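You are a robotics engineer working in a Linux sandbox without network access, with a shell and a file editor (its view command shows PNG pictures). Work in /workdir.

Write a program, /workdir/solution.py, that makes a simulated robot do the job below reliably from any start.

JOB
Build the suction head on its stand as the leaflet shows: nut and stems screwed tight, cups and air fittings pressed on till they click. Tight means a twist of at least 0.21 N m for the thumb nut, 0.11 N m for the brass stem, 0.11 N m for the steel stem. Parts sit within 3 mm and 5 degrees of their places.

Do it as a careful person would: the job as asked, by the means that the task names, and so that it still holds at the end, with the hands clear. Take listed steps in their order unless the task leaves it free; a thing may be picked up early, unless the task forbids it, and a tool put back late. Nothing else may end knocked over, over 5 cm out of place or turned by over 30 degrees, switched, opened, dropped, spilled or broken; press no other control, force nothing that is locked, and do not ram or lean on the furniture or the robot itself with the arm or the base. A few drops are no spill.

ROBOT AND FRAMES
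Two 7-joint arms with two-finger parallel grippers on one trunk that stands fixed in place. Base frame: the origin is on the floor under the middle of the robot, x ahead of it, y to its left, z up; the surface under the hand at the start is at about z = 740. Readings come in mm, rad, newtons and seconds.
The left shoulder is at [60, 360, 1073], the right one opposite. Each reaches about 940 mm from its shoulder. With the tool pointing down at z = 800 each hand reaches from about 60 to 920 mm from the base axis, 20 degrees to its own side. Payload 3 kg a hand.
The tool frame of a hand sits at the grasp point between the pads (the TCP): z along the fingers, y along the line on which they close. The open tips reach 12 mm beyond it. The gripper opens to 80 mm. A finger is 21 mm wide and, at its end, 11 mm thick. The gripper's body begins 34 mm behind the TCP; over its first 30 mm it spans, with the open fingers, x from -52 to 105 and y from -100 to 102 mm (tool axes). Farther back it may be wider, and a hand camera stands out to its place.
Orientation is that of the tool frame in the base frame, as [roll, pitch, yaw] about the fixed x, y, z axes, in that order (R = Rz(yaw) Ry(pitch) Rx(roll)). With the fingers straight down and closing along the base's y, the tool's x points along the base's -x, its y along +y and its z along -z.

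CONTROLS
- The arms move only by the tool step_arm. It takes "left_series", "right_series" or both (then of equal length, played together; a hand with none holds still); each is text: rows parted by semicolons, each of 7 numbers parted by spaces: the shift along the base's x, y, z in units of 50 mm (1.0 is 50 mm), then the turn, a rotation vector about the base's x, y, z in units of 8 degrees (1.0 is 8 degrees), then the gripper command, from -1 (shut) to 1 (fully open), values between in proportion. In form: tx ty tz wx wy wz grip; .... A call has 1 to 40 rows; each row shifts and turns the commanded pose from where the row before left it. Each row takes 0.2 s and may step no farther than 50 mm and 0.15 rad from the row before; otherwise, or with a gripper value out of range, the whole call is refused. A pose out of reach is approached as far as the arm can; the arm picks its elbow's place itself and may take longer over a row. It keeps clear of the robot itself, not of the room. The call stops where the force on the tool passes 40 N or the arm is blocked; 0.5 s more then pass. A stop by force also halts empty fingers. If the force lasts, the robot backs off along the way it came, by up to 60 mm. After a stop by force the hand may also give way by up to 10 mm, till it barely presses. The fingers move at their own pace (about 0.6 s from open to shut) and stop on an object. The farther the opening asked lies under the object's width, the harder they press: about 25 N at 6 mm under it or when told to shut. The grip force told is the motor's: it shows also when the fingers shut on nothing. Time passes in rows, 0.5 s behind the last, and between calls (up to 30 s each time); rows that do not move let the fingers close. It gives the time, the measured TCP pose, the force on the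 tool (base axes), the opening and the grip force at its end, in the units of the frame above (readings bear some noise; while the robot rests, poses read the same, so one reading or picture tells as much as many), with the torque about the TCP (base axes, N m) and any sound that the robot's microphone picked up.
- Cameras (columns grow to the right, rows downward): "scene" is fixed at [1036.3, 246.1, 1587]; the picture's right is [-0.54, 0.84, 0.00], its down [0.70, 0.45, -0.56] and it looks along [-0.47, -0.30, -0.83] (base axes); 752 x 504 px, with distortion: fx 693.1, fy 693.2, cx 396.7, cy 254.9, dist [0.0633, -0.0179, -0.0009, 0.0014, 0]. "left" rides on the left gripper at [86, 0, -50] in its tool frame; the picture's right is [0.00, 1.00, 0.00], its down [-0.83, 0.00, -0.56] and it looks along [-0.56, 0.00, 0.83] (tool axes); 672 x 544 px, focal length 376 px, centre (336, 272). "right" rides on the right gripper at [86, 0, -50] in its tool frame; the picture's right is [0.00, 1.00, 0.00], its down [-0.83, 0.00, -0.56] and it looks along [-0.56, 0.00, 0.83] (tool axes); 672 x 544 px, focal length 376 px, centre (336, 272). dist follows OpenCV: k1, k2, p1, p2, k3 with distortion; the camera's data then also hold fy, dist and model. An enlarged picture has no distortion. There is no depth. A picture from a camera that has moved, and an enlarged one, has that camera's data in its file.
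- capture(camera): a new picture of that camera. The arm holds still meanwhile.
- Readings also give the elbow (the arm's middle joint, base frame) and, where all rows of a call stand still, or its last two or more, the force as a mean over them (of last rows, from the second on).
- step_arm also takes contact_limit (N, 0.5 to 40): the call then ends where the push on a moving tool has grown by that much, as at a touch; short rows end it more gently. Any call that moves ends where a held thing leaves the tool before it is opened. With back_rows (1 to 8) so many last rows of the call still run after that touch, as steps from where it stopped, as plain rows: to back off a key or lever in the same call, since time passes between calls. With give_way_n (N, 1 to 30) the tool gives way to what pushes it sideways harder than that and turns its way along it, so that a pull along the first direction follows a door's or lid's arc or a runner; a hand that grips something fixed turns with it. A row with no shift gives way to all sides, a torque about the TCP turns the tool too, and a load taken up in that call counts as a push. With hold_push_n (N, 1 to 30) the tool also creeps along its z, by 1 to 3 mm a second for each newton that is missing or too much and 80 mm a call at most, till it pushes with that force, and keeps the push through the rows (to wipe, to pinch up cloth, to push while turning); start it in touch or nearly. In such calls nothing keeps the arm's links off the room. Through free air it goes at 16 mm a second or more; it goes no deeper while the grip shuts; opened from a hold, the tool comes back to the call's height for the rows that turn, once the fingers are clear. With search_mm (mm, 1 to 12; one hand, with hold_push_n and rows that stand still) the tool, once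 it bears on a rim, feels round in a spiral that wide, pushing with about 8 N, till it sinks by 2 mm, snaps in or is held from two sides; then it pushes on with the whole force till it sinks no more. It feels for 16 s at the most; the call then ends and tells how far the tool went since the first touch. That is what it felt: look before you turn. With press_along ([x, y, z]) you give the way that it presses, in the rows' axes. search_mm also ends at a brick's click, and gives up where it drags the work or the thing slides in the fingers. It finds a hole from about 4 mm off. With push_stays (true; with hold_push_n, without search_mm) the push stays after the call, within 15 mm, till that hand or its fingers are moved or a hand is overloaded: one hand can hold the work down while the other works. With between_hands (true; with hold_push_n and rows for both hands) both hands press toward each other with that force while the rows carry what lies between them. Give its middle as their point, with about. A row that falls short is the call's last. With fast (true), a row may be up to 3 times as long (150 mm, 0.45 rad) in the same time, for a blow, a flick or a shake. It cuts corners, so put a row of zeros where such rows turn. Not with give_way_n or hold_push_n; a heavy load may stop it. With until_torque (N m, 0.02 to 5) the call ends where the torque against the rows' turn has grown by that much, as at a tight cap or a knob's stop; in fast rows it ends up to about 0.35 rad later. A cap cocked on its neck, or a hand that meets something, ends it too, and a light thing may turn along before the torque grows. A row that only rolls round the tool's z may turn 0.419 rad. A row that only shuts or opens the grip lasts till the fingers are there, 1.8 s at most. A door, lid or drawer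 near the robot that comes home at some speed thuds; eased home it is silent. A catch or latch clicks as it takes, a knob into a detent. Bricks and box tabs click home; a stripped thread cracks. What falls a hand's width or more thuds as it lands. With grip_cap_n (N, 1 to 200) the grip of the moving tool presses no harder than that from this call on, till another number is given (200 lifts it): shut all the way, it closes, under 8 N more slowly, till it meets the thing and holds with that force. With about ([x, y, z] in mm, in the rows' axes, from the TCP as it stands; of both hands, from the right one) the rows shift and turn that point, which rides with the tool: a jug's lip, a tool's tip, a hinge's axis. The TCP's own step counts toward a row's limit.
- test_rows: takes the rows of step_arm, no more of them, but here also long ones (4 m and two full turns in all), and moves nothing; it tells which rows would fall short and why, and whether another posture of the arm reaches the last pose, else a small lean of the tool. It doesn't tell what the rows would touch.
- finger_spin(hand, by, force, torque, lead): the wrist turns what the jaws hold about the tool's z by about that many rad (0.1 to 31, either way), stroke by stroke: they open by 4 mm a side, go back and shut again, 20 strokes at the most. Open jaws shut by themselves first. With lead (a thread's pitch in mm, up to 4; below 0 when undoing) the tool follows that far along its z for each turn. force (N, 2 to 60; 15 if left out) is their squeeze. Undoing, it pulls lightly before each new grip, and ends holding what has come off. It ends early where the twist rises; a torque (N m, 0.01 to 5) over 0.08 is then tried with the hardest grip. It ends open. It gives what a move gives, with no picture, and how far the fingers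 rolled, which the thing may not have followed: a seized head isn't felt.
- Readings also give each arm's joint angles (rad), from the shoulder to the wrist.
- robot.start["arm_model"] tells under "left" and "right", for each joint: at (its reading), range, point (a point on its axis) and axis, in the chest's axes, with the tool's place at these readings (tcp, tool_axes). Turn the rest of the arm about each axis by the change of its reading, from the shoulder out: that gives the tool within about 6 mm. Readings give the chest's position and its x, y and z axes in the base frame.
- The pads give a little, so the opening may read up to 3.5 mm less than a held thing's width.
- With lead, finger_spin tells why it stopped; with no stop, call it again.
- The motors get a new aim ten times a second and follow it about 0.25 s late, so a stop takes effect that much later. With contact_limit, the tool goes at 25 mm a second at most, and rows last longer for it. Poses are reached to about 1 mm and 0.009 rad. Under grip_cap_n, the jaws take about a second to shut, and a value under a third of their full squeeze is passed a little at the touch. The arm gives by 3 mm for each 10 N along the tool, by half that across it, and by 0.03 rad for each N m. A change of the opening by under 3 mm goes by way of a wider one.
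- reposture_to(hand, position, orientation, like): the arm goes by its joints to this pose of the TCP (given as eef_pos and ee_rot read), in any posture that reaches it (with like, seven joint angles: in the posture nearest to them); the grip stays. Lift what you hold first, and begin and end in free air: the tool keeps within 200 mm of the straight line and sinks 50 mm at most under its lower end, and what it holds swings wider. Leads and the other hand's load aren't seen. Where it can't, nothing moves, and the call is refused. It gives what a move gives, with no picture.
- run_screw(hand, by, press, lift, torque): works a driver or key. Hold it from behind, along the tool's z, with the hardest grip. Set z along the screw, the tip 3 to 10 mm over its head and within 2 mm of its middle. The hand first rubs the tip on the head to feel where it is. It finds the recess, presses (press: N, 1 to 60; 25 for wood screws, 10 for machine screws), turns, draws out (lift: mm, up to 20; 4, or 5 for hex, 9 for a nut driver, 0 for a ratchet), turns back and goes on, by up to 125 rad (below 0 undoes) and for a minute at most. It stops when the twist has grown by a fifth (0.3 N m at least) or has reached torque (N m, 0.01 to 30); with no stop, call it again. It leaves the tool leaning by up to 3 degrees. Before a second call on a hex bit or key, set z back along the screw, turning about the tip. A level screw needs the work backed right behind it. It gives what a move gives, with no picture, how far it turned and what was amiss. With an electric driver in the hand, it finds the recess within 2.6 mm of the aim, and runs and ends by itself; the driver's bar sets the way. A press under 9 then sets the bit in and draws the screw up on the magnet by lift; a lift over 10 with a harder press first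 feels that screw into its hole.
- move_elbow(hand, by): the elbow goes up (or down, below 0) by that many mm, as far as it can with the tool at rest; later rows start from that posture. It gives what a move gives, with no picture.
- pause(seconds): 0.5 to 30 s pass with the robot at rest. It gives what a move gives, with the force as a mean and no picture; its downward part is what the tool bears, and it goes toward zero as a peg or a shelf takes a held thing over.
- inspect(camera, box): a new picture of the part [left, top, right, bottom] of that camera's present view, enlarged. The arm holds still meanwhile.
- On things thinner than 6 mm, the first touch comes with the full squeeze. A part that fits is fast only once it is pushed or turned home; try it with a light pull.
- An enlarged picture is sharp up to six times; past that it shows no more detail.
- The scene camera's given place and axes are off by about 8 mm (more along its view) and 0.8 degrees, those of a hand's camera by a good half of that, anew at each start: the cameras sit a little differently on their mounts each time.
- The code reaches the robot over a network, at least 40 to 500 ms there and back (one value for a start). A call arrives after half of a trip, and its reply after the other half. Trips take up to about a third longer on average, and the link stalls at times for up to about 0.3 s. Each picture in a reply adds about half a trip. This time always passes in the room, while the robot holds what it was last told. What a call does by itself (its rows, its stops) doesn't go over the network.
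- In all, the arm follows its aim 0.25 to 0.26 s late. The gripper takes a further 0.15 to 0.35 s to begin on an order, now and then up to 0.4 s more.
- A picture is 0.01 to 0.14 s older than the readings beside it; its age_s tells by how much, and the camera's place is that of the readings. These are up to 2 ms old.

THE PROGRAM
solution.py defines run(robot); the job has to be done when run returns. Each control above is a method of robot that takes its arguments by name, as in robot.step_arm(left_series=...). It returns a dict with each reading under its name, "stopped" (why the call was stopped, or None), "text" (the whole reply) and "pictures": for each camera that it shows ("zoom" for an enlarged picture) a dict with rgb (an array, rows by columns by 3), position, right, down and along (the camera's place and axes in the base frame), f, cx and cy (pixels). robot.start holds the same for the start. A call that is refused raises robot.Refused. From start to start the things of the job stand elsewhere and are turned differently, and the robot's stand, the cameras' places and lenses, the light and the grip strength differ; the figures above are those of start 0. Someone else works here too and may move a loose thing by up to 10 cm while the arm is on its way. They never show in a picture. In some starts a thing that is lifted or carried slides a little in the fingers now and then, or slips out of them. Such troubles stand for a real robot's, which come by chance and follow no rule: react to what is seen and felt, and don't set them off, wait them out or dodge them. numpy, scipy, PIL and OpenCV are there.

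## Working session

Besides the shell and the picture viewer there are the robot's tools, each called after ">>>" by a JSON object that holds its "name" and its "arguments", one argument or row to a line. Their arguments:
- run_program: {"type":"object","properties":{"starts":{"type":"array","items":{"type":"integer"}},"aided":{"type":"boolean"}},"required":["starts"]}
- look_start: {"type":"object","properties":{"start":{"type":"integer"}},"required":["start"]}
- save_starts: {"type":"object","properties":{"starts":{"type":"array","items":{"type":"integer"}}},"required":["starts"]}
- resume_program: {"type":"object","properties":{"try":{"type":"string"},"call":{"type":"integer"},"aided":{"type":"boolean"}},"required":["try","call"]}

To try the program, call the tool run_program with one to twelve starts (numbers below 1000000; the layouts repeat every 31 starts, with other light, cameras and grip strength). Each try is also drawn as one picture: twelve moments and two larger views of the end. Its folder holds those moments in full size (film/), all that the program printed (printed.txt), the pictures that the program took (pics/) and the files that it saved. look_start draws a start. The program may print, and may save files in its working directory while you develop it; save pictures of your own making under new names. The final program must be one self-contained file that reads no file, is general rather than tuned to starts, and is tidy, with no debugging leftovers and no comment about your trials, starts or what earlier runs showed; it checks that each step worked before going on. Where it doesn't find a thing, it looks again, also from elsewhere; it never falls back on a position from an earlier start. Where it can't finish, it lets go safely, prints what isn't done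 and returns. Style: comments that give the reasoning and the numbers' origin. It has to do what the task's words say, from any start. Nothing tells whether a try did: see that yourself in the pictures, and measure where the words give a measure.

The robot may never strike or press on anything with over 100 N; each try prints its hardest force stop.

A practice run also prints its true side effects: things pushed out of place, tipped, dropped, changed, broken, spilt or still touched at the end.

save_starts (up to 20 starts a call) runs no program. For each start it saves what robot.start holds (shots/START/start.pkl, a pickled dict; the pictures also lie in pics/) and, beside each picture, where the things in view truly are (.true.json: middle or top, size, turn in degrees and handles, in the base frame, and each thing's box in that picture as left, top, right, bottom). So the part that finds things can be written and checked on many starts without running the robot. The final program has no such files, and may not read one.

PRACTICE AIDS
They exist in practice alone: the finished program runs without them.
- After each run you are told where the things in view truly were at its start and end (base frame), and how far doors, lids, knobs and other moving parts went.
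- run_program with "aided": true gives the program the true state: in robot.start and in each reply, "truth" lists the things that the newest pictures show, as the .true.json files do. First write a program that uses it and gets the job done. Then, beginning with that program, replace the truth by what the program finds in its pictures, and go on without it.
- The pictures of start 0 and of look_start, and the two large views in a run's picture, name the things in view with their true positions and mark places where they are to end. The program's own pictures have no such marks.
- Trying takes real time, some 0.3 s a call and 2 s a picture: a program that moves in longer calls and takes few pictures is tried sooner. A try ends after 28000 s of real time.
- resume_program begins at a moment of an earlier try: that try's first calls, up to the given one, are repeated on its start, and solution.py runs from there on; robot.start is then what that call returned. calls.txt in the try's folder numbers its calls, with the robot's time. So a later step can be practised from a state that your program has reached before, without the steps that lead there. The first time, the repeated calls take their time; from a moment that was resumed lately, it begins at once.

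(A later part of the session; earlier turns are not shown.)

```bash
cd /workdir && cat src/40_arm.py src/50_space.py src/36_fixtures.py
```

```text
# ---------------------------------------------------------------------------
# An arm: what it can reach, and its controls in terms of poses.
# ---------------------------------------------------------------------------

POINTING_DOWN = np.diag([-1.0, 1.0, -1.0])


def tool_axes(yaw, lean=(0, 0, 0)):
    """Fingers down and turned by yaw (at 0 the camera is on the robot's side), then leant by a rotation vector."""
    return turn(lean) @ turn(UP * yaw) @ POINTING_DOWN


def pitched(yaw, pitch=0.0):
    """Fingers down, turned by yaw and tipped about the closing line; above 0 the camera's side rises."""
    return tool_axes(yaw) @ turn([0, pitch, 0])


def staring(point, distance, axes):
    """The tool's pose at which its camera has a point in the middle of the picture, so far away."""
    return Pose(point - axes @ LENS.out([0, 0, distance]), axes)


def yaw_and_lean(axes):
    lean = swing(-UP, axes[:, 2])
    return bearing((lean.T @ axes @ POINTING_DOWN)[:, 0]), turn_of(lean)


def line(start, end, step, long_way=False):
    """Poses from start to end, one for each row; a row may turn 0.15 rad (task sheet)."""
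    (yaw, lean), (end_yaw, end_lean) = yaw_and_lean(start.R), yaw_and_lean(end.R)
    spin = wrap(end_yaw - yaw)
    spin -= 2 * np.pi * np.sign(spin) * long_way
    count = max(1, int(np.ceil(max(length(end.p - start.p) / step, np.hypot(spin, length(end_lean - lean)) / 0.135))))
    return [Pose(start.p + (end.p - start.p) * share, tool_axes(yaw + spin * share, lean + (end_lean - lean) * share))
            for share in np.arange(1, count + 1) / count]


class Joints:
    """The arm's model from robot.start, to tell beforehand whether and how it reaches a pose."""

    # Straighter than this the elbow gains next to no reach, and the arm falls short.
    # A pose is only chosen with some bend to spare, as the elbow may drift on the way there.
    LEAST_BEND, SPARE_BEND = 0.6, 0.12

    def __init__(self, start, name):
        model = start["arm_model"][name]
        chest = Pose(start["chest position"], np.transpose(start["chest axes"]))
        self.at = np.array(model["at"])
        self.points, self.axes = chest.out(model["point"]), unit(np.array(model["axis"]) @ chest.R.T)
        self.tool = chest @ Pose(model["tcp"], Rotation.from_matrix(np.transpose(model["tool_axes"])).as_matrix())
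        self.low, self.high = np.array(model["range"]).T + [[0.08], [-0.08]]
        self.low[3] = self.LEAST_BEND
        self.shoulder = self.points[0]

    def forward(self, angles):
        """The tool's pose, and a point and the axis of each joint."""
        R, p, points, axes = np.eye(3), np.zeros(3), [], []
        for point, axis, angle in zip(self.points, self.axes, angles - self.at):
            points.append(R @ point + p)
            axes.append(R @ axis)
            R = R @ turn(axis * angle)
            p = points[-1] - R @ point
        return Pose(p, R) @ self.tool, np.array(points), np.array(axes)

    def solve(self, pose, angles=None):
        """Joint angles for a pose, with the elbow up, or None.
        From given angles it does as the robot does in one row: the least change, so the elbow drifts."""
        upright_elbow = angles is None
        low = self.low + self.SPARE_BEND * np.eye(7)[3] * upright_elbow
        if upright_elbow:
            angles = self.at.copy()
            swivel = bearing(pose.p - self.shoulder) - bearing(self.tool.p - self.shoulder)
            angles[0] += swivel * self.axes[0, 2]
            middle = (self.low[6] + self.high[6]) / 2
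            spin = yaw_and_lean(pose.R)[0] - yaw_and_lean(self.tool.R)[0] - swivel
            angles[6] = middle + wrap(angles[6] + spin * self.axes[6, 2] - middle)
        for _ in range(25):
            tool, points, axes = self.forward(angles)
            error = np.r_[pose.p - tool.p, 300 * cv2.Rodrigues(pose.R @ tool.R.T)[0].ravel()]
            if length(error) < 1.0:
                return angles
            slopes = np.r_[np.cross(axes, tool.p - points).T, 300 * axes.T]
            inverse = slopes.T @ np.linalg.inv(slopes @ slopes.T + 100 * np.eye(6))
            lift = -0.1 * angles[2] * np.eye(7)[2] * upright_elbow
            step = inverse @ (error - slopes @ lift) + lift
            angles = np.clip(angles + step * min(1, 0.5 / np.abs(step).max()), low, self.high)
        return None

    def body(self, angles):
        """Balls (centres and radii) that cover the arm from the elbow on, and then the hand."""
        tool, points, axes = self.forward(angles)
        wrist, back, across = points[4], axes[4] * np.sign(axes[4] @ (points[3] - points[4])), axes[5]
        arm = [(wrist + back * along, 66) for along in (0, 80, 160, 240, 320, 384)]
        arm += [(wrist + back * along + across * aside * side, radius) for side in (-1, 1)
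                for along, aside, radius in ((0, 100, 57), (70, 85, 52), (140, 50, 55))]
        arm += [(points[3] + axes[3] * side, 66) for side in (-60, 60)] + [(points[2], 66)]
        arm += [(tool.out([0, 0, z]), 52) for z in (-200, -250)]
        hand = [(tool.out(centre), 60) for centre in ([0, -65, -85], [0, 65, -85], [0, 0, -20], [65, 0, -75], [0, 0, -140])]
        return np.array([ball[0] for ball in arm + hand]), np.array([ball[1] for ball in arm + hand]), len(arm)

    def may_reach(self, pose):
        """A quick first test: the wrist's distance from the shoulder (719 mm with the arm straight)."""
        flange = pose.out([0, 0, -207]) - self.shoulder
        along = flange @ pose.axis
        return np.hypot(along, length(flange - along * pose.axis) - 88) < 715


class Arm:
    def __init__(self, robot, name):
        self.robot, self.name = robot, name
        self.joints, self.camera = Joints(robot.start, name), Camera()
        self.side = np.sign(self.joints.shoulder[1])
        self.order = 80.0  # the opening asked for
        # The part in the hand, where and by which plan it was taken, and its pose in the tool frame: then, and now.
        self.load = self.origin = self.plan = self.taken = self.hold = None
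        self.hover = None  # while the hand is among things: the place in free air that it came from
        self.scatter = np.zeros(3)  # how far the tool has come to rest from where it was told to
        self.read(robot.start)

    def read(self, reply):
        self.pose = Pose(reply[self.name + "_eef_pos"],
                         Rotation.from_euler("xyz", reply[self.name + "_ee_rot"]).as_matrix())
        self.width = reply[self.name + "_gripper_width"]
        self.angles = np.array(reply[self.name + "_joint angles"])
        self.force = np.array(reply.get(self.name + "_mean force", reply[self.name + "_contact_force"]))
        self.moment = np.array(reply[self.name + "_moment"])
        self.stopped, self.text = reply["stopped"], reply["text"]
        if self.load:
            self.load.pose = self.pose @ self.hold

    def ask(self, control, **arguments):
        try:
            reply = getattr(self.robot, control)(**arguments)
        except self.robot.Refused as refusal:
            raise Setback(f"{control} was refused: {refusal}") from refusal
        if self.load and re.search(r"heard:.*(snap|click)", reply["text"]):
            self.load.clicked = True
        return reply

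    def call(self, control, **arguments):
        self.read(self.ask(control, **arguments))
        self.scatter = np.zeros(3)
        if self.load and ("left the tool" in (self.stopped or "") or self.width < 3):
            part = self.load
            self.read(self.ask("pause", seconds=1.0))
            if self.width < 3:
                self.load = None
                part.forget()
                self.grip(10)
            raise Setback(f"the {part.name} has slipped")
        return not self.stopped

    def follow(self, poses, **options):
        """Steps through the poses, counted from where the tool is. False if it was stopped on the way."""
        rows = [[*((b.p - a.p) / 50), *(np.degrees(turn_of(b.R @ a.R.T)) / 8), self.order / 40 - 1]
                for a, b in zip([self.pose] + poses, poses)]
        aim = poses[-1].p - self.scatter
        for first in range(0, len(rows), 40):
            series = "; ".join(" ".join(f"{value:.5f}" for value in row) for row in rows[first:first + 40])
            if not self.call("step_arm", **{self.name + "_series": series}, **options):
                return False
        # Each move ends up to 1 mm off (task sheet), anew each time, while the next one's rows count from the aim.
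        # That is known only from earlier readings, so this one corrects it by a third.
        if length(self.pose.p - aim) < 2 and "hold_push_n" not in options:
            self.scatter = (self.pose.p - aim) * 2 / 3
        return True

    def move(self, pose, step=30, **options):
        return self.follow(line(self.pose, pose, step), **options)

    def rest(self, rows=2, **options):
        return self.follow([self.pose] * rows, **options)

    def lower(self, pose, height, step, **options):
        """The last bit, as true as can be: across and then straight down, to so high over a pose.
        The tool isn't turned any more; with a load, it is the load's foot that is brought there."""
        foot = self.hold.p if self.load else np.zeros(3)
        off = pose.out(foot) - self.pose.out(foot) + self.scatter
        over = self.pose.shifted(off * [1, 1, 0])
        return self.follow([over] + line(over, self.pose.shifted(off).raised(height), step), **options)

    def grip(self, width, most=200):
        """The squeeze is capped at so many N; 200 lifts the cap (task sheet)."""
        self.order = float(np.clip(width, 0, 80))
        self.rest(1, grip_cap_n=most)

    def view(self, point=None, size=None):
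        """A picture: all of it, or enlarged to so many mm round a point."""
        if point is None:
            return self.as_view(self.ask("capture", camera=self.name)["pictures"][self.name])
        whole = self.robot.start["pictures"][self.name]
        frame = np.array(whole["rgb"].shape[1::-1])
        local = (self.pose @ LENS @ self.camera.error).into(point)
        # Past six times an enlarged picture shows no more (task sheet).
        half = frame / 2 * np.clip(size * whole["f"] / local[2] / frame[1], 1 / 6, 0.98)
        centre = np.clip(local[:2] / local[2] * whole["f"] + [whole["cx"], whole["cy"]], half, frame - half)
        return self.as_view(self.enlarged(np.r_[centre - half, centre + half]))

    def enlarged(self, corners):
        return self.ask("inspect", camera=self.name, box=[int(v) for v in corners])["pictures"]["zoom"]

    def panorama(self):
        """The whole view with twice the detail, put together from its four quarters."""
        height, width = np.array(self.robot.start["pictures"][self.name]["rgb"].shape[:2]) // 2
        return self.as_view(mosaic([[self.enlarged([x, y, x + width, y + height]) for x in (0, width)] for y in (0, height)]))

    def as_view(self, picture):
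        self.camera.compare(picture["position"], (self.pose @ LENS).p)
        return View(picture, self.camera, fingers(self.pose, self.width))


# ---------------------------------------------------------------------------
# Free space: how near a pose comes to things, and ways from one pose to another.
# ---------------------------------------------------------------------------

class Space:
    """What one arm has to keep clear of, as it is known now."""

    FAR = 30.0  # gaps are told up to this width
    LOW = 78.0  # this height clears any loose part (64 mm at most), also one that isn't where it was seen
    TRAVEL_GAP = 20.0  # over half a row's step, so that nothing is passed through between two rows

    def __init__(self, bench, arm, things=None, around=None):
        """The other arm counts as at home: it is sent there before this one moves."""
        self.arm, self.table, self.leaflet, self.stand = arm, bench.table, bench.leaflet, bench.stand
        self.cloud = np.concatenate([thing.cloud for thing in things or bench.things()])
        self.tops = np.concatenate([thing.cloud[::3] for thing in things or bench.things() if thing is not bench.leaflet])
        if around is not None:
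            self.cloud = self.cloud[np.linalg.norm(self.cloud[:, :2] - around[:2], axis=1) < 230]
        other = bench.other(arm)
        self.balls, self.radii, _ = other.joints.body(other.joints.solve(bench.home(other)))

    def hand_gap(self, tool, width, most=FAR):
        hand = Hand(width)
        return min(hand.lowest(tool) - self.table, hand.gap(tool, self.cloud, most))

    def thing_gap(self, thing):
        return min(self.FAR, thing.gap(self.cloud), thing.cloud[:, 2].min() - self.table)

    def arm_gap(self, angles):
        centres, radii, count = self.arm.joints.body(angles)
        apart = np.linalg.norm(centres[:, None] - self.balls, axis=2) - radii[:, None] - self.radii
        wall = WALL - self.stand.pose.into(centres)[:, 1] - radii
        gaps = [apart.min(), wall.min()]
        for centre, radius, leaflet in zip(centres[:count], radii, self.leaflet.distance(centres[:count])):
            gaps += [leaflet - radius, centre[2] - radius - self.table]
            if centre[2] - radius < self.table + 170:  # the finished head is 143 mm high
                gaps.append(np.linalg.norm(self.tops - centre, axis=1).min() - radius)
        return min(gaps)

    def reaches(self, tool):
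        """Whether the arm gets there without touching the wall, the things on the bench or the other arm."""
        if not self.arm.joints.may_reach(tool):
            return False
        angles = self.arm.joints.solve(tool)
        return angles is not None and self.arm_gap(angles) > 8

    def gap(self, tool):
        """For the hand as it is now, with its load."""
        gap = self.hand_gap(tool, max(self.arm.width, self.arm.order))
        return min(gap, self.thing_gap(Thing(self.arm.load.shape, tool @ self.arm.hold))) if self.arm.load else gap

    def allows(self, poses):
        """Near its two ends a way may be as close to things as the ends are."""
        ends = [(end.p, self.gap(end)) for end in (self.arm.pose, poses[-1])]
        angles = self.arm.angles
        arm_gap = min(5, self.arm_gap(angles) - 1)
        for pose in poses:
            angles = self.arm.joints.solve(pose, angles)
            need = min([self.TRAVEL_GAP] + [gap - 1 + 0.1 * length(pose.p - p) for p, gap in ends])
            if angles is None or self.arm_gap(angles) < arm_gap or self.gap(pose) < need:
                return False
        return True

    def lowest(self, tool):
        """Height of the lowest point of the hand and its load above the table."""
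        load = [(tool @ self.arm.hold).out(self.arm.load.shape.cloud)[:, 2].min()] if self.arm.load else []
        return min([Hand(self.arm.width).lowest(tool)] + load) - self.table

    def sagging(self, poses):
        """A load that slips should not fall far, so its way is let down wherever there is room."""
        poses, heights = [self.arm.pose] + poses, []
        for pose in poses:
            least = max(end.p[2] - 0.7 * length((end.p - pose.p)[:2]) for end in (poses[0], poses[-1]))
            while pose.p[2] - 10 > least and self.lowest(pose) - 10 > self.LOW and self.gap(pose.raised(-10)) > self.TRAVEL_GAP + 5:
                pose = pose.raised(-10)
            heights.append(pose.p[2])
        # Rising by 30 mm, a row that goes 36 mm across stays under the 50 mm allowed.
        rows = np.arange(len(poses))
        heights = (np.array(heights) - 30 * np.abs(rows - rows[:, None])).max(1)
        sagging = [pose.raised(min(0.0, height - pose.p[2])) for pose, height in zip(poses, heights)][1:]
        return sagging if self.allows(sagging) else poses[1:]

    def route(self, goal, step=36):
        """Up, across and down, as low as may be."""
        start = self.arm.pose
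        for height in (0, self.LOW, 130, 175, 230, 300, 360):
            if height == 0 and length(goal.p[:2] - start.p[:2]) > 30:
                continue
            a, b = (end.raised(max(0.0, height - self.lowest(end))) for end in (start, goal))
            # The last choice is by a place in front of the shoulder, where the wrist is free to turn.
            detour = Pose([520, 130 * self.arm.side, max(a.p[2], b.p[2])], tool_axes(-0.6 * self.arm.side))
            for corners, long_way in (([a, b], False), ([a, b], True), ([a, detour, b], False)):
                legs = zip([start] + corners, corners + [goal])
                poses = [pose for c, d in legs if c is not d and (length(c.p - d.p) > 0.1 or c.R.tolist() != d.R.tolist())
                         for pose in line(c, d, step, long_way and c is a and d is b)]
                if not poses or self.allows(poses):
                    return self.sagging(poses) if poses and self.arm.load else poses
        return None


def mat_outline(views, table):
    """Chart of the distance (mm) inside the mat's edge; below 0 outside it. The mat is convex."""
    mat = ndimage.binary_opening(Chart.layers(views, "mat", table).max(0).filled(0) > 0.6, iterations=3)
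    labels, _ = ndimage.label(mat)
    cells = np.argwhere(np.bincount(labels[mat]).argmax() == labels)
    inside = cv2.fillConvexPoly(np.zeros(mat.shape, np.uint8), cv2.convexHull(cells[:, ::-1].astype(np.int32)), 1)
    return (ndimage.distance_transform_edt(inside) - ndimage.distance_transform_edt(1 - inside)) * Chart.CELL


def best_yaw(chart, spot, points, yaws):
    """The yaw at which a shape's points, set at the spot, cover most of what the chart shows."""
    return max(yaws, key=lambda yaw: chart[Chart.cells(upright(spot, yaw).out(points))].mean())


def find_stand(views, table):
    """The stand is known by its orange seat, 64 mm across; the dark plate gives its yaw."""
    plate, best = Chart.colour(views, "slate", table + 10), (0.15, None)
    for spot in Chart.peaks(Chart.colour(views, "orange", table + SEAT_TOP), 60, 0.1, 3):
        yaw = best_yaw(plate, spot, STAND.points[STAND.colours == "slate"], np.radians(np.arange(0, 360, 3)))
        poses = [upright(spot + UP * table, yaw + more) for more in np.radians([-4, 0, 4])]
        best = max(best, best_match(STAND, poses, square(20, 4), views, 5), key=lambda match: match[0])
    return Thing(STAND, best[1]) if best[1] else None


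def find_leaflet(views, stand):
    """The pose, facing the stand, at which the board is pale just inside its edge and not just outside."""
    def frame(border):
        corners = [(-210 - border, -border, 0), (210 + border, -border, 0),
                   (210 + border, 297 + border, 0), (-210 - border, 297 + border, 0)]
        points = np.concatenate([segment(a, b, 36)[0] for a, b in zip(corners, corners[1:] + corners[:1])])
        return LEAFLET.solids[0].pose.out(points)

    points = np.concatenate([frame(-14), frame(-70), frame(14)])
    signs = np.r_[np.ones(len(points) - len(frame(14))), -np.ones(len(frame(14)))]
    spots = Chart.GRID[::10, ::10].reshape(-1, 3) + UP * stand.pose.p[2]
    papers = []
    for view in views:
        drawn = sketch(view, stand.middle, 8)
        paper = cv2.blur(drawn.colour("pale"), (3, 3)) * (0.4 + 2 * cv2.blur(drawn.busy, (15, 15)))
        papers.append((view, drawn, (paper - 0.4 * drawn.colour("mat") - 0.3) * drawn.open))
    best = (0.0, None)
    for yaw in np.radians(np.arange(0, 360, 6)):
        facing = spots[unit(stand.middle - spots) @ level(yaw - np.pi / 2) > 0.6]
        scores = np.zeros(len(facing))
        for view, drawn, paper in papers:
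            pixels = view.pixels(facing[:, None] + upright([0, 0, 0], yaw).out(points))
            scores += (paper[drawn.cells(pixels)] * view.holds(pixels)) @ signs
        if len(scores) and scores.max() > best[0]:
            best = (scores.max(), upright(facing[scores.argmax()], yaw))
    return Thing(LEAFLET, best[1]) if best[1] else None
```

```bash
cd /workdir && cat src/20_shapes.py src/25_parts.py; cat dev/lay.py dev/harness.py dev/x9.py dev/sb.sh dev/lg.sh dev/tx.sh
```

```text
# ---------------------------------------------------------------------------
# The things of the job, as measured on the things themselves. z = 0 is each one's foot.
# ---------------------------------------------------------------------------

def one_colour(colour, outline, **options):
    return Lathe([(r, h, colour) for r, h in outline], **options)


def both_faces(height, holes):
    return [(r, x, y, z) for r, x, y in holes for z in (0, height)]


def stem_shape(colour, thread, knurl, barb):
    """Thread, knurled body, spring, collar and the barb that takes a cup."""
    return Shape([Lathe([(0, 0, colour), (thread, 0, colour), (thread, 7.7, colour), (knurl, 7.7, colour),
                         (knurl, 30.2, colour), (5.0, 30.2, "any"), (5.0, 46.2, colour), (7.4, 46.2, colour),
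                         (7.4, 52.7, colour), (barb, 52.7, colour), (barb, 58.0, colour),
                         (barb - 1.3, 60.3, colour), (0, 60.3)], smooth=(5, 6, 10))], spacing=3)


def cup_shape(colour, neck, fold, waist, lip, floor):
    """Neck, one fold of bellows, and the lip with its hollow."""
    return Shape([one_colour(colour, [(0, 0), (neck, 0), (neck, 11.3), (fold, 15.3), (waist, 19.5), (lip, 24.7),
                                      (lip, 25.6), (lip - 1, 25.6), (floor, 20.2), (0, 20.2)], smooth=(5, 7, 8))],
                 [(2.0, 0, 0, 20.2), (neck - 4, 0, 0, 0)], spacing=3)


def arm_outline():
    """Round a hub of radius 27 and, 166 mm on, a tip of radius 14."""
    side = np.arccos((27 - 14) / 166)
    return ([(level(a) * 14)[:2] + (166, 0) for a in np.linspace(-side, side, 11)]
            + [(level(a) * 27)[:2] for a in np.linspace(side, 2 * np.pi - side, 19)])


PIN_RADIUS = 18.0  # the stand's pins, the flange's dowels and their holes all lie on this circle
SEAT_TOP = 30.0
STAND = Shape([
    box(-53.7, 198.9, -44.8, 44.8, 0, 9.6, "slate"),
    one_colour("orange", [(0, 9.6), (31.85, 9.6), (31.85, SEAT_TOP - 1.2), (30.4, SEAT_TOP), (0, SEAT_TOP)]),
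    peg(2.95, SEAT_TOP, 38, (PIN_RADIUS, 0)), peg(2.95, SEAT_TOP, 38, (-PIN_RADIUS, 0)),
    box(134.8, 158.4, -11.9, 11.9, 9.6, 61.8, "pale")],
    [(1.95, x, y, 14.3) for x in (-42.3, 187.5) for y in (-33, 33)], spacing=7)
TRAY_TOP = 16.0
TRAY_ON_BENCH = Pose([219.6, 139.9, 0])  # the tray is bolted down beside the stand
WALL = 590.0  # the wall behind the bench, along the stand's y
TRAY = Shape([box(-87.2, 87.2, -55, 55, 0, TRAY_TOP, "grey"),
              peg(1.8, TRAY_TOP, 24, (-60, -30), 1), peg(1.8, TRAY_TOP, 24, (0, -30), 1),
              peg(4.3, TRAY_TOP, 20, (-30, 0), 0.8), peg(4.3, TRAY_TOP, 20, (30, 0), 0.8)],
             [(7, -60, 30, TRAY_TOP), (5.2, 0, 30, TRAY_TOP), (5.2, 60, 30, TRAY_TOP), (5.2, 60, -30, TRAY_TOP)],
             spacing=7)
FLANGE = Shape([one_colour("blue", [(0, 0), (27.9, 0), (27.9, 17.8), (0, 17.8)]), peg(3.9, 17.8, 64, (0, 0)),
                peg(2.5, 17.8, 42, (0, PIN_RADIUS), 2), peg(2.5, 17.8, 42, (0, -PIN_RADIUS), 2)],
               [(3.3, x, 0, 0) for x in (-PIN_RADIUS, PIN_RADIUS)])
SPACER = Shape([one_colour("black", [(0, 0), (25.9, 0), (25.9, 13.8), (0, 13.8)])],
               both_faces(13.8, [(4.5, 0, 0), (3.0, 0, PIN_RADIUS), (3.0, 0, -PIN_RADIUS)]))
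# The tool arm is 10 mm thick; the edges that show are those under its chamfers.
ARM = Shape([Slab(arm_outline(), 0, 9.5, "pale")],
            both_faces(9.5, [(4.5, 0, 0), (3.0, 0, PIN_RADIUS), (3.0, 0, -PIN_RADIUS),
                             (4.5, 52, 0), (6.3, 90, 0), (4.5, 128, 0), (4.5, 166, 0)]), spacing=5)
WASHER = Shape([one_colour("steel", [(0, 0), (15.9, 0), (15.9, 7.7), (0, 7.7)])],
               both_faces(7.7, [(4.6, 0, 0)]), spacing=3)
NUT = Shape([one_colour("red", [(0, 0), (10, 0), (10, 7), (14.6, 7), (14.6, 19), (0, 19)])],
            both_faces(19, [(4.2, 0, 0)]), spacing=3)
BRASS_STEM = stem_shape("brass", 5.8, 10.8, 3.9)
STEEL_STEM = stem_shape("steel", 3.8, 8.8, 2.9)
BLACK_CUP = cup_shape("black", 8.0, 14.3, 9.3, 16.9, 4.0)
ORANGE_CUP = cup_shape("orange", 7.0, 10.0, 6.5, 11.9, 5.5)
FITTING = Shape([Lathe([(0, 0, "brass"), (3.9, 0, "brass"), (3.9, 8, "black"), (6.8, 8, "black"),
                        (6.8, 25, "black"), (4.4, 25, "any"), (4.4, 27.1, "blue"), (6.9, 27.1, "blue"),
                        (6.9, 29.1, "blue"), (0, 29.1)], smooth=(5, 6))], [(3.0, 0, 0, 29.1)], spacing=2.5)
# The leaflet's board leans back from its lower edge (the x axis) over a foot that lies on the mat.
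LEAFLET = Shape([Moved(box(-210, 210, 0, 297, -3, 0, "pale"), Pose(R=turn([np.radians(63), 0, 0]))),
                 box(-210, 210, 6, 193, 0, 1, "any")], spacing=12)

# The hand in the tool frame, as seen and as felt with a pin: boxes (x0, x1, y0, y1, z0, z1) and a rim round each.
# A finger is drawn with its pad's face at y = 0. The body bulges in two balls; the last three are its plug and camera.
FINGER_BOXES = [(-10.5, 10.5, 0, 12.5, 4, 12, 0), (-10.5, 10.5, 0, 16.5, -5.5, 4, 0),
                (-10.5, 10.5, 5, 21, -23, -5.5, 0), (-10.5, 10.5, 11, 31, -34, -23, 0)]
BODY_BOXES = [(-31.5, 31.5, -102, 102, -134, -34.3, 0), (0, 0, 51, 51, -86, -86, 54), (0, 0, 0, 0, -215, -130, 48),
              (-52, -31, -16, 16, -80, -41.5, 0), (31, 80, -10, 10, -96, -66, 0), (76, 110, -13, 13, -81, -44, 0)]
FINGER = Shape([box(*corners[:6]) for corners in FINGER_BOXES], spacing=8)
LENS = Pose([86, 0, -50], [[0, -0.8266, -0.5628], [1, 0, 0], [0, -0.5628, 0.8266]])


def fingers(tool, width):
    return [Thing(FINGER, tool @ upright([0, side * width / 2, 0], np.pi * (side < 0))) for side in (1, -1)]


class Hand:
    """The hand's room at one opening. It is the same on both sides of its xz plane, so one side stands for both."""

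    def __init__(self, width):
        boxes = np.array(BODY_BOXES + FINGER_BOXES, np.float32)
        spans, self.rims = boxes[:, :6].reshape(-1, 3, 2), boxes[:, 6]
        spans[len(BODY_BOXES):, 1] += width / 2
        self.centres, self.halves = spans.mean(2), (spans[..., 1] - spans[..., 0]) / 2

    def gap(self, tool, points, most):
        """From the nearest of the points, told up to the given distance."""
        local = tool.into(points).astype(np.float32)
        local[:, 1] = np.abs(local[:, 1])
        local = local[(local[:, 2] < 12 + most) & (local[:, 1] < 105 + most) & (np.abs(local[:, 0] - 29) < 82 + most)]
        x, y, z = (np.abs(local[:, k] - self.centres[:, k, None]) - self.halves[:, k, None] for k in range(3))
        outside = np.sqrt(np.maximum(x, 0) ** 2 + np.maximum(y, 0) ** 2 + np.maximum(z, 0) ** 2)
        inside = np.minimum(np.maximum(np.maximum(x, y), z), 0)
        return float((outside + inside - self.rims[:, None]).min(initial=most))

    def lowest(self, tool, fingers_only=False):
        up = tool.R[2] * [1, -np.sign(tool.R[2, 1]), 1]
        heights = self.centres @ up - self.halves @ np.abs(up) - self.rims
        return tool.p[2] + float(heights[len(BODY_BOXES) * fingers_only:].min())


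class Part(Thing):
    """A loose part. Its pose is None while it isn't known.

    seat: where its foot belongs, from the middle of the stand's seat at table height.
    cue: the colour by which it is spotted, and that patch's height and size.
    sure: the likeness that only the part itself reaches; it is lower for parts with faint edges.
    bands: where it can be gripped, best first, as (x, lowest point of the pads on it, width);
        those that begin below 0 are for when it is upside down.
    entry: how far it goes on or in, and how much of that it has to be screwed or pressed.
    period: the turn about its axis after which it is the same again; 0 for any turn.
    topples: the tilts (degrees) at which it can lie, other than upright.
    twist: how tight it is to be screwed (N m). clicks: it is pressed on."""

    def __init__(self, name, shape, seat, cue, sure, bands, entry, period=0.0, topples=(), twist=None, clicks=False):
        super().__init__(shape, None)
        self.name, self.seat, self.cue, self.sure, self.bands = name, Pose(seat), cue, sure, bands
        (self.entry, self.driven), self.period, self.topples = entry, period, np.radians(topples)
        self.twist, self.clicks = twist, clicks
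        # Let go at less than this tilt, it drops onto its foot: 0.6 of the angle at which it would tip over.
        self.leeway = 0.6 * np.arctan2(np.abs(shape.cloud[shape.cloud[:, 2] < 0.1, 1]).max(), shape.middle[2])
        self.done = False
        self.clicked = False  # heard since it was last lifted
        self.examined = False  # seen from close by and from several sides since it was last moved
        self.last_place = None  # where to look first once it is lost
        self.misses = []  # places where it was expected, but not seen

    def forget(self):
        if self.pose:
            self.last_place, self.pose = self.middle, None
        self.done = self.examined = False

    def miss(self):
        self.misses.append(self.middle)
        self.forget()

    def skewed(self, skew):
        """Its pose once fingers that shut at an angle to it have turned it where it lies."""
        return self.pose.turned(UP * skew, self.pose.out(UP * self.bands[0][1]))

    def resting(self, spot, yaw, tilt=0.0):
        """Its pose with its middle over a spot and its lowest point at the spot's height."""
        axes = turn(UP * yaw) @ turn([0, tilt, 0])
        middle = axes @ self.shape.middle
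        return Pose(spot - [middle[0], middle[1], (self.shape.cloud @ axes[2]).min()], axes)

    def poses(self, spot, tilts):
        """All the ways it can be turned at those tilts, in steps of 12 to 20 degrees."""
        level_yaws = np.arange(0, self.period, 0.2) if self.period else [0.0]
        return [self.resting(spot, yaw, tilt) for tilt in tilts
                for yaw in (np.arange(18) * np.pi / 9 if 0 < tilt < 3.1 else level_yaws)]


def parts_of_the_job():
    """In the leaflet's order. Each lies on the one before; threads and spigots go into the arm, 72 mm up."""
    # The tool arm balances at x = 67; it tapers, so the pads meet it with their edge nearer to the hub.
    along_arm = [(x, 1.3, 55.7 - 0.157 * x) for x in (67, 77, 57, 88, 46)]
    fitting = dict(shape=FITTING, cue=("blue", 28, 12), sure=0.42, entry=(8, 1.5), topples=(90, 180), clicks=True,
                   bands=[(0, 14, 13.6), (0, 18, 13.6), (0, 10, 13.6), (0, 21, 13.6), (0, -1, 13.6)])
    return [
        Part("tool flange", FLANGE, (0, 0, 30), ("blue", 14, 50), 0.48,
             [(0, 26, 7.8), (0, 37, 7.8), (0, 46, 7.8), (0, 2.5, 55.8)], (8, 0), period=np.pi, topples=(90, 118)),
        Part("spacer", SPACER, (0, 0, 48), ("black", 10, 46), 0.48, [(0, 2.5, 51.8), (0, 7, 51.8)], (46, 0),
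             period=np.pi, topples=(90,)),
        Part("tool arm", ARM, (0, 0, 62), ("pale", 10, 40), 0.48, along_arm, (32, 0), period=2 * np.pi),
        Part("washer", WASHER, (0, 0, 72), ("steel", 7, 28), 0.52, [(0, 1.3, 31.8)], (22, 0), topples=(90,)),
        Part("thumb nut", NUT, (0, 0, 80), ("red", 15, 26), 0.55,
             [(0, 7.5, 29.2), (0, 11, 29.2), (0, -6, 29.2), (0, -9, 29.2)], (13.5, 7), topples=(90, 180, 57), twist=0.21),
        Part("brass stem", BRASS_STEM, (90, 0, 64.3), ("brass", 15, 22), 0.44,
             [(0, 19.5, 21.6), (0, 15, 21.6), (0, 23, 21.6), (0, 10, 21.6)], (7.5, 3.3), topples=(90,), twist=0.11),
        Part("steel stem", STEEL_STEM, (166, 0, 64.3), ("steel", 52, 15), 0.47,
             [(0, 19.5, 17.6), (0, 15, 17.6), (0, 23, 17.6), (0, 10, 17.6)], (7.5, 3.3), topples=(90,), twist=0.11),
        Part("black cup", BLACK_CUP, (90, 0, 117), ("black", 18, 26), 0.53,
             [(0, 13, 33.8), (0, 18, 33.8), (0, -3, 28.6), (0, -6, 28.6)], (7.6, 4), topples=(68, 180), clicks=True),
        Part("orange cup", ORANGE_CUP, (166, 0, 117), ("orange", 17, 20), 0.53,
             [(0, 13, 23.8), (0, 18, 23.8), (0, -3, 20), (0, -6, 20)], (7.6, 4), topples=(80, 180), clicks=True),
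        Part("inner air fitting", seat=(52, 0, 64), **fitting),
        Part("outer air fitting", seat=(128, 0, 64), **fitting)]


# dry jobs from the saved truth
from plan2 import *
import json
from t6 import truth_of
def first_state(run): return sorted(glob.glob(f'runs/{run}/state_*.pkl'),key=lambda f:int(f.split('_')[-1][:-4]))[0]
def stand_of(s,start):
    c=Camera();pic=start['pictures']['scene'];v=View(pic,c);c.cast=mat_colour(v.rgb)
    st=find_stand([v],740);p=st.pose
    C=[upright([x,y,740],np.pi) for x in(585,635,685,735) for y in(-50,0,50,100)]+[upright([625.4+35.35*(a+b),130.7+35.35*(b-a),740],-2.356) for a in(-2,-1,0,1,2) for b in(-1,0,1)]
    q=min(C,key=lambda q:length(q.p-p.p)+100*abs(wrap(q.yaw-p.yaw)));return q,length(q.p-p.p)
def job_true(s):
    ref=offline(first_state('024_start5')).bench
    r=Rb();r.start=pickle.load(open(f'shots/{s}/start.pkl','rb'));j=Job(r);b=j.bench
    q,off=stand_of(s,r.start);b.stand=Thing(STAND,q);b.tray=Thing(TRAY,q@TRAY_ON_BENCH);T=truth_of(s)
    cells=Chart.cells((ref.stand.pose@q.inverse()).out(Chart.GRID));b.mat=ref.mat[cells];b.bare=ref.bare[cells]
    L0=upright([788,-182,740],np.radians(-132)).inverse()@ref.leaflet.pose;t=T['leaflet'][0]
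    b.leaflet=Thing(LEAFLET,upright([*t['centre'][:2],740],np.radians(t['yaw']))@L0)
    b.arms[0].camera.known=True
    for k,p in enumerate(b.parts):
        L=T.get(p.name.replace('inner ','').replace('outer ',''),[])
        if len(L)<=(k==10): print('missing',p.name);p.pose=p.resting(q.out([300,60,0]),0);continue
        t=L[k==10];tilt=np.radians(t['tilt']) if t['tilt']>5 else 0.
        p.pose=p.resting(np.r_[t['centre'][:2],t['foot_top_z'][0]],np.radians(t['yaw']+(90 if tilt or k==1 else 0)),tilt)
    return j,off
if __name__=='__main__':
  for s in sys.argv[1:]:
    j,off=job_true(int(s));out=[]
    def note(*w):
        if w[0]=='aside': out.append(w[1]+('✗' if not w[3] else f'({w[3][0][0]}{w[3][1]:.0f}{" skew" if w[3][6] else ""})'))
        elif w[0]=='shove': out.append('SHOVE '+w[1]+('✗' if not w[2] else ''))
        elif w[0]=='SETBACK': out.append('SETBACK')
        elif w[0]=='plan' and w[2] and w[2][1]>3.5 and 'outer' not in w[1]: out.append(f'[{w[1]} {w[2][1]}]')
    sol.note=note
    import io,contextlib;f=io.StringIO()
    with contextlib.redirect_stdout(f): dry(j)
    print(s,j.bench.stand.pose.p[:2].round(),round(off),', '.join(out),f.getvalue().split()[-1],'' if 'centre' in f.getvalue() else 'NOCENTRE',flush=True)

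import pickle,time,os,glob
np.set_printoptions(precision=2,suppress=True,linewidth=200)
LOG=open('log.txt','w',buffering=1)
def note(*w):
    LOG.write(f'[{Spy.calls} t={Spy.t:.0f} cpu={time.process_time():.0f}] '+' '.join(f'{x:.3f}' if isinstance(x,(float,np.floating)) else str(x) for x in w).replace('np.float64','').replace('array','')+'\n')
class Spy:
    calls=0;t=0;truth=None
    def __init__(s,r,start=None): s.r=r;s.start=start or r.start;s.Refused=r.Refused;s.all=open('texts.txt','w',buffering=1)
    def __getattr__(s,n):
        def f(**k):
            if Spy.calls>760: raise KeyError('dev limit')
            r=getattr(s.r,n)(**k);Spy.calls+=1;Spy.t=r.get('time_s',Spy.t)
            if 'truth' in r: Spy.truth=r['truth']
            s.all.write(f'#{Spy.calls} {n} '+str({a:(b if len(str(b))<90 else str(b)[:60]+'...x%d'%(str(b).count(';')+1)) for a,b in k.items()})+'\n'+(r['text'] if 'pictures' not in r or not r['pictures'] else '')+'\n')
            for l in r['text'].split('\n'):
                if l.startswith(('sound','heard','hardest','microph')) or 'leant' in l or 'thud' in l or 'crack' in l: note('  >>',l) if l!=getattr(Spy,'last',0) else 0;Spy.last=l
            return r
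        return f
def P2(p): return p and (p.p,p.R)
def P1(p): return p and Pose(*p)
def checkpoint(job,label):
    if job.bench.stand is None: return
    b=job.bench
    d=dict(start=b.arms[0].robot.start,calls=Spy.calls,table=b.table,swing=b.swing,fix=[P2(t.pose) for t in(b.stand,b.tray,b.leaflet)],mat=b.mat.astype('f2'),bare=np.packbits(b.bare),parts=[(P2(p.pose),p.done,p.examined,p.last_place) for p in b.parts],
      more=[(p.clicked,p.misses) for p in b.parts],blocked=[P2(t) for t in b.blocked],amore=[(a.hover,P2(a.origin)) for a in b.arms],
      arms=[(P2(a.camera.error),a.camera.cast,a.camera.shift,a.order,a.load and b.parts.index(a.load),P2(a.hold),P2(a.taken),a.camera.known,a is b.working,P2(a.pose),a.angles,a.width,
      a.plan and ({k:(P2(v) if isinstance(v,Pose) else v) for k,v in vars(a.plan.grip).items()},tuple(a.plan.take),tuple(a.plan.leave),P2(a.plan.goal))) for a in b.arms])
    d['start']={k:({c:{x:(np.zeros(y.shape,'u1')[:,:,:0] if x=='rgb' else y) for x,y in q.items()} for c,q in v.items()} if k=='pictures' else v) for k,v in d['start'].items()}
    pickle.dump(d,open(f'state_{Spy.calls}.pkl','wb'));note('CHECKPOINT',label)
def restore(robot,path,offline=False):
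    d=pickle.load(open(path,'rb'));Spy.calls=d['calls']
    job=Job(Spy(robot,d['start']));b=job.bench;b.table=d['table'];b.swing=d.get('swing',0.);b.mat=d['mat'].astype('f4');b.bare=np.unpackbits(d['bare'])[:b.mat.size].reshape(b.mat.shape)>0
    b.stand,b.tray,b.leaflet=[Thing(s,P1(p)) for s,p in zip((STAND,TRAY,LEAFLET),d['fix'])]
    for p,(q,p.done,p.examined,p.last_place) in zip(b.parts,d['parts']): p.pose=P1(q)
    for p,(p.clicked,p.misses) in zip(b.parts,d.get('more',[])): pass
    b.blocked=[P1(t) for t in d.get('blocked',[])]
    for a,(a.hover,o) in zip(b.arms,d.get('amore',[])): a.origin=P1(o)
    for a,(e,a.camera.cast,a.camera.shift,a.order,load,hold,taken,a.camera.known,w,pose,a.angles,a.width,pl) in zip(b.arms,d['arms']):
        a.camera.error=P1(e);a.load=None if load is None else b.parts[load];a.hold=P1(hold);a.taken=P1(taken);a.pose=P1(pose)
        if pl and len(pl)==4:
            g=Grip.__new__(Grip);g.__dict__.update(pl[0]);g.local=P1(g.local);a.plan=Plan(a,g,Stance(*pl[1]),Stance(*pl[2]),P1(pl[3]))
        if w: b.working=a
    if not offline:
        r=robot.start if 'left_eef_pos' in robot.start else b.arms[0].robot.pause(seconds=.5)
        for a in b.arms: a.read(r)
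    return job
real_run=run
def run(robot):
    import traceback
    try: real_run(Spy(robot))
    except Exception: note('CRASH',traceback.format_exc());print('CRASH',traceback.format_exc()[-300:])

def run(robot):
    import traceback
    job=restore(robot,'/workdir/runs/RUN/state_CALL.pkl')
    try:
        try:
            arm=job.bench.working
            if arm.load:
                try: job.hands.mount(arm.load,arm.plan)
                except Setback as e: note('SETBACK',e);job.recover()
            if UPTO<11:
                for part in job.bench.parts[:UPTO]: job.persist(lambda: job.advance(part), lambda: part.done, part.name)
            else: job.assemble()
        except Setback as e: print('Giving up',e)
        job.stand_back();print('undone',[p.name for p in job.bench.parts if not p.done])
    except Exception: note('CRASH',traceback.format_exc());print('CRASH',traceback.format_exc()[-300:])
#!/bin/bash
# sb.sh run n pattern: log without repeats
W=${W:-150} /workdir/dev/lg.sh $1 "${3:-SETB|aside|>>|gone|at seat|plan.*None|CRASH}" | sed -E 's/ t=[0-9]+//; s/\(\[/[/g; s/\]\)/]/g; s/ ,/,/g' | awk '{k=$0; sub(/^[^ ]* /,"",k); if(!(k in s)) print; s[k]=1}' | head -${2:-12}
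#!/bin/bash
# lg.sh run [pattern]
grep '^\[' /workdir/runs/$1/log.txt | grep -v CHECKP | grep -E "${2:-.}" | sed -E 's/ cpu=[0-9]+//; s/ +/ /g' | sed -E "s/\(([-0-9.]+)\)/\1/g" | cut -c1-${W:-170}
#!/bin/bash
# tx.sh run from to [side]
python3 - "$@" <<'P'
import sys,re
run,a,b=sys.argv[1],int(sys.argv[2]),int(sys.argv[3])
for blk in ('\n'+open(f'/workdir/runs/{run}/texts.txt').read()).split('\n#')[1:]:
    L=blk.strip().split('\n');n=int(L[0].split()[0])
    if a<=n<=b:
        side='right' if 'right' in L[0] else 'left';o='left' if side=='right' else 'right'
        print('#'+re.sub(r"'\w+_series': '([^']*)'",lambda m:'rows '+(m.group(1).split('...')[-1] if '...' in m.group(1) else m.group(1).replace('0.00000','0')),L[0]),' | '.join(l.replace(side+'_','').replace('; the commanded pose','~').split('~')[0] for l in L[1:] if not l.startswith((o+'_','chest',o+' joints',side+' joints')) and not any(k in l for k in('elbow:','joint angles','_moment:' if len(sys.argv)<5 else 'zz'))))
P
```

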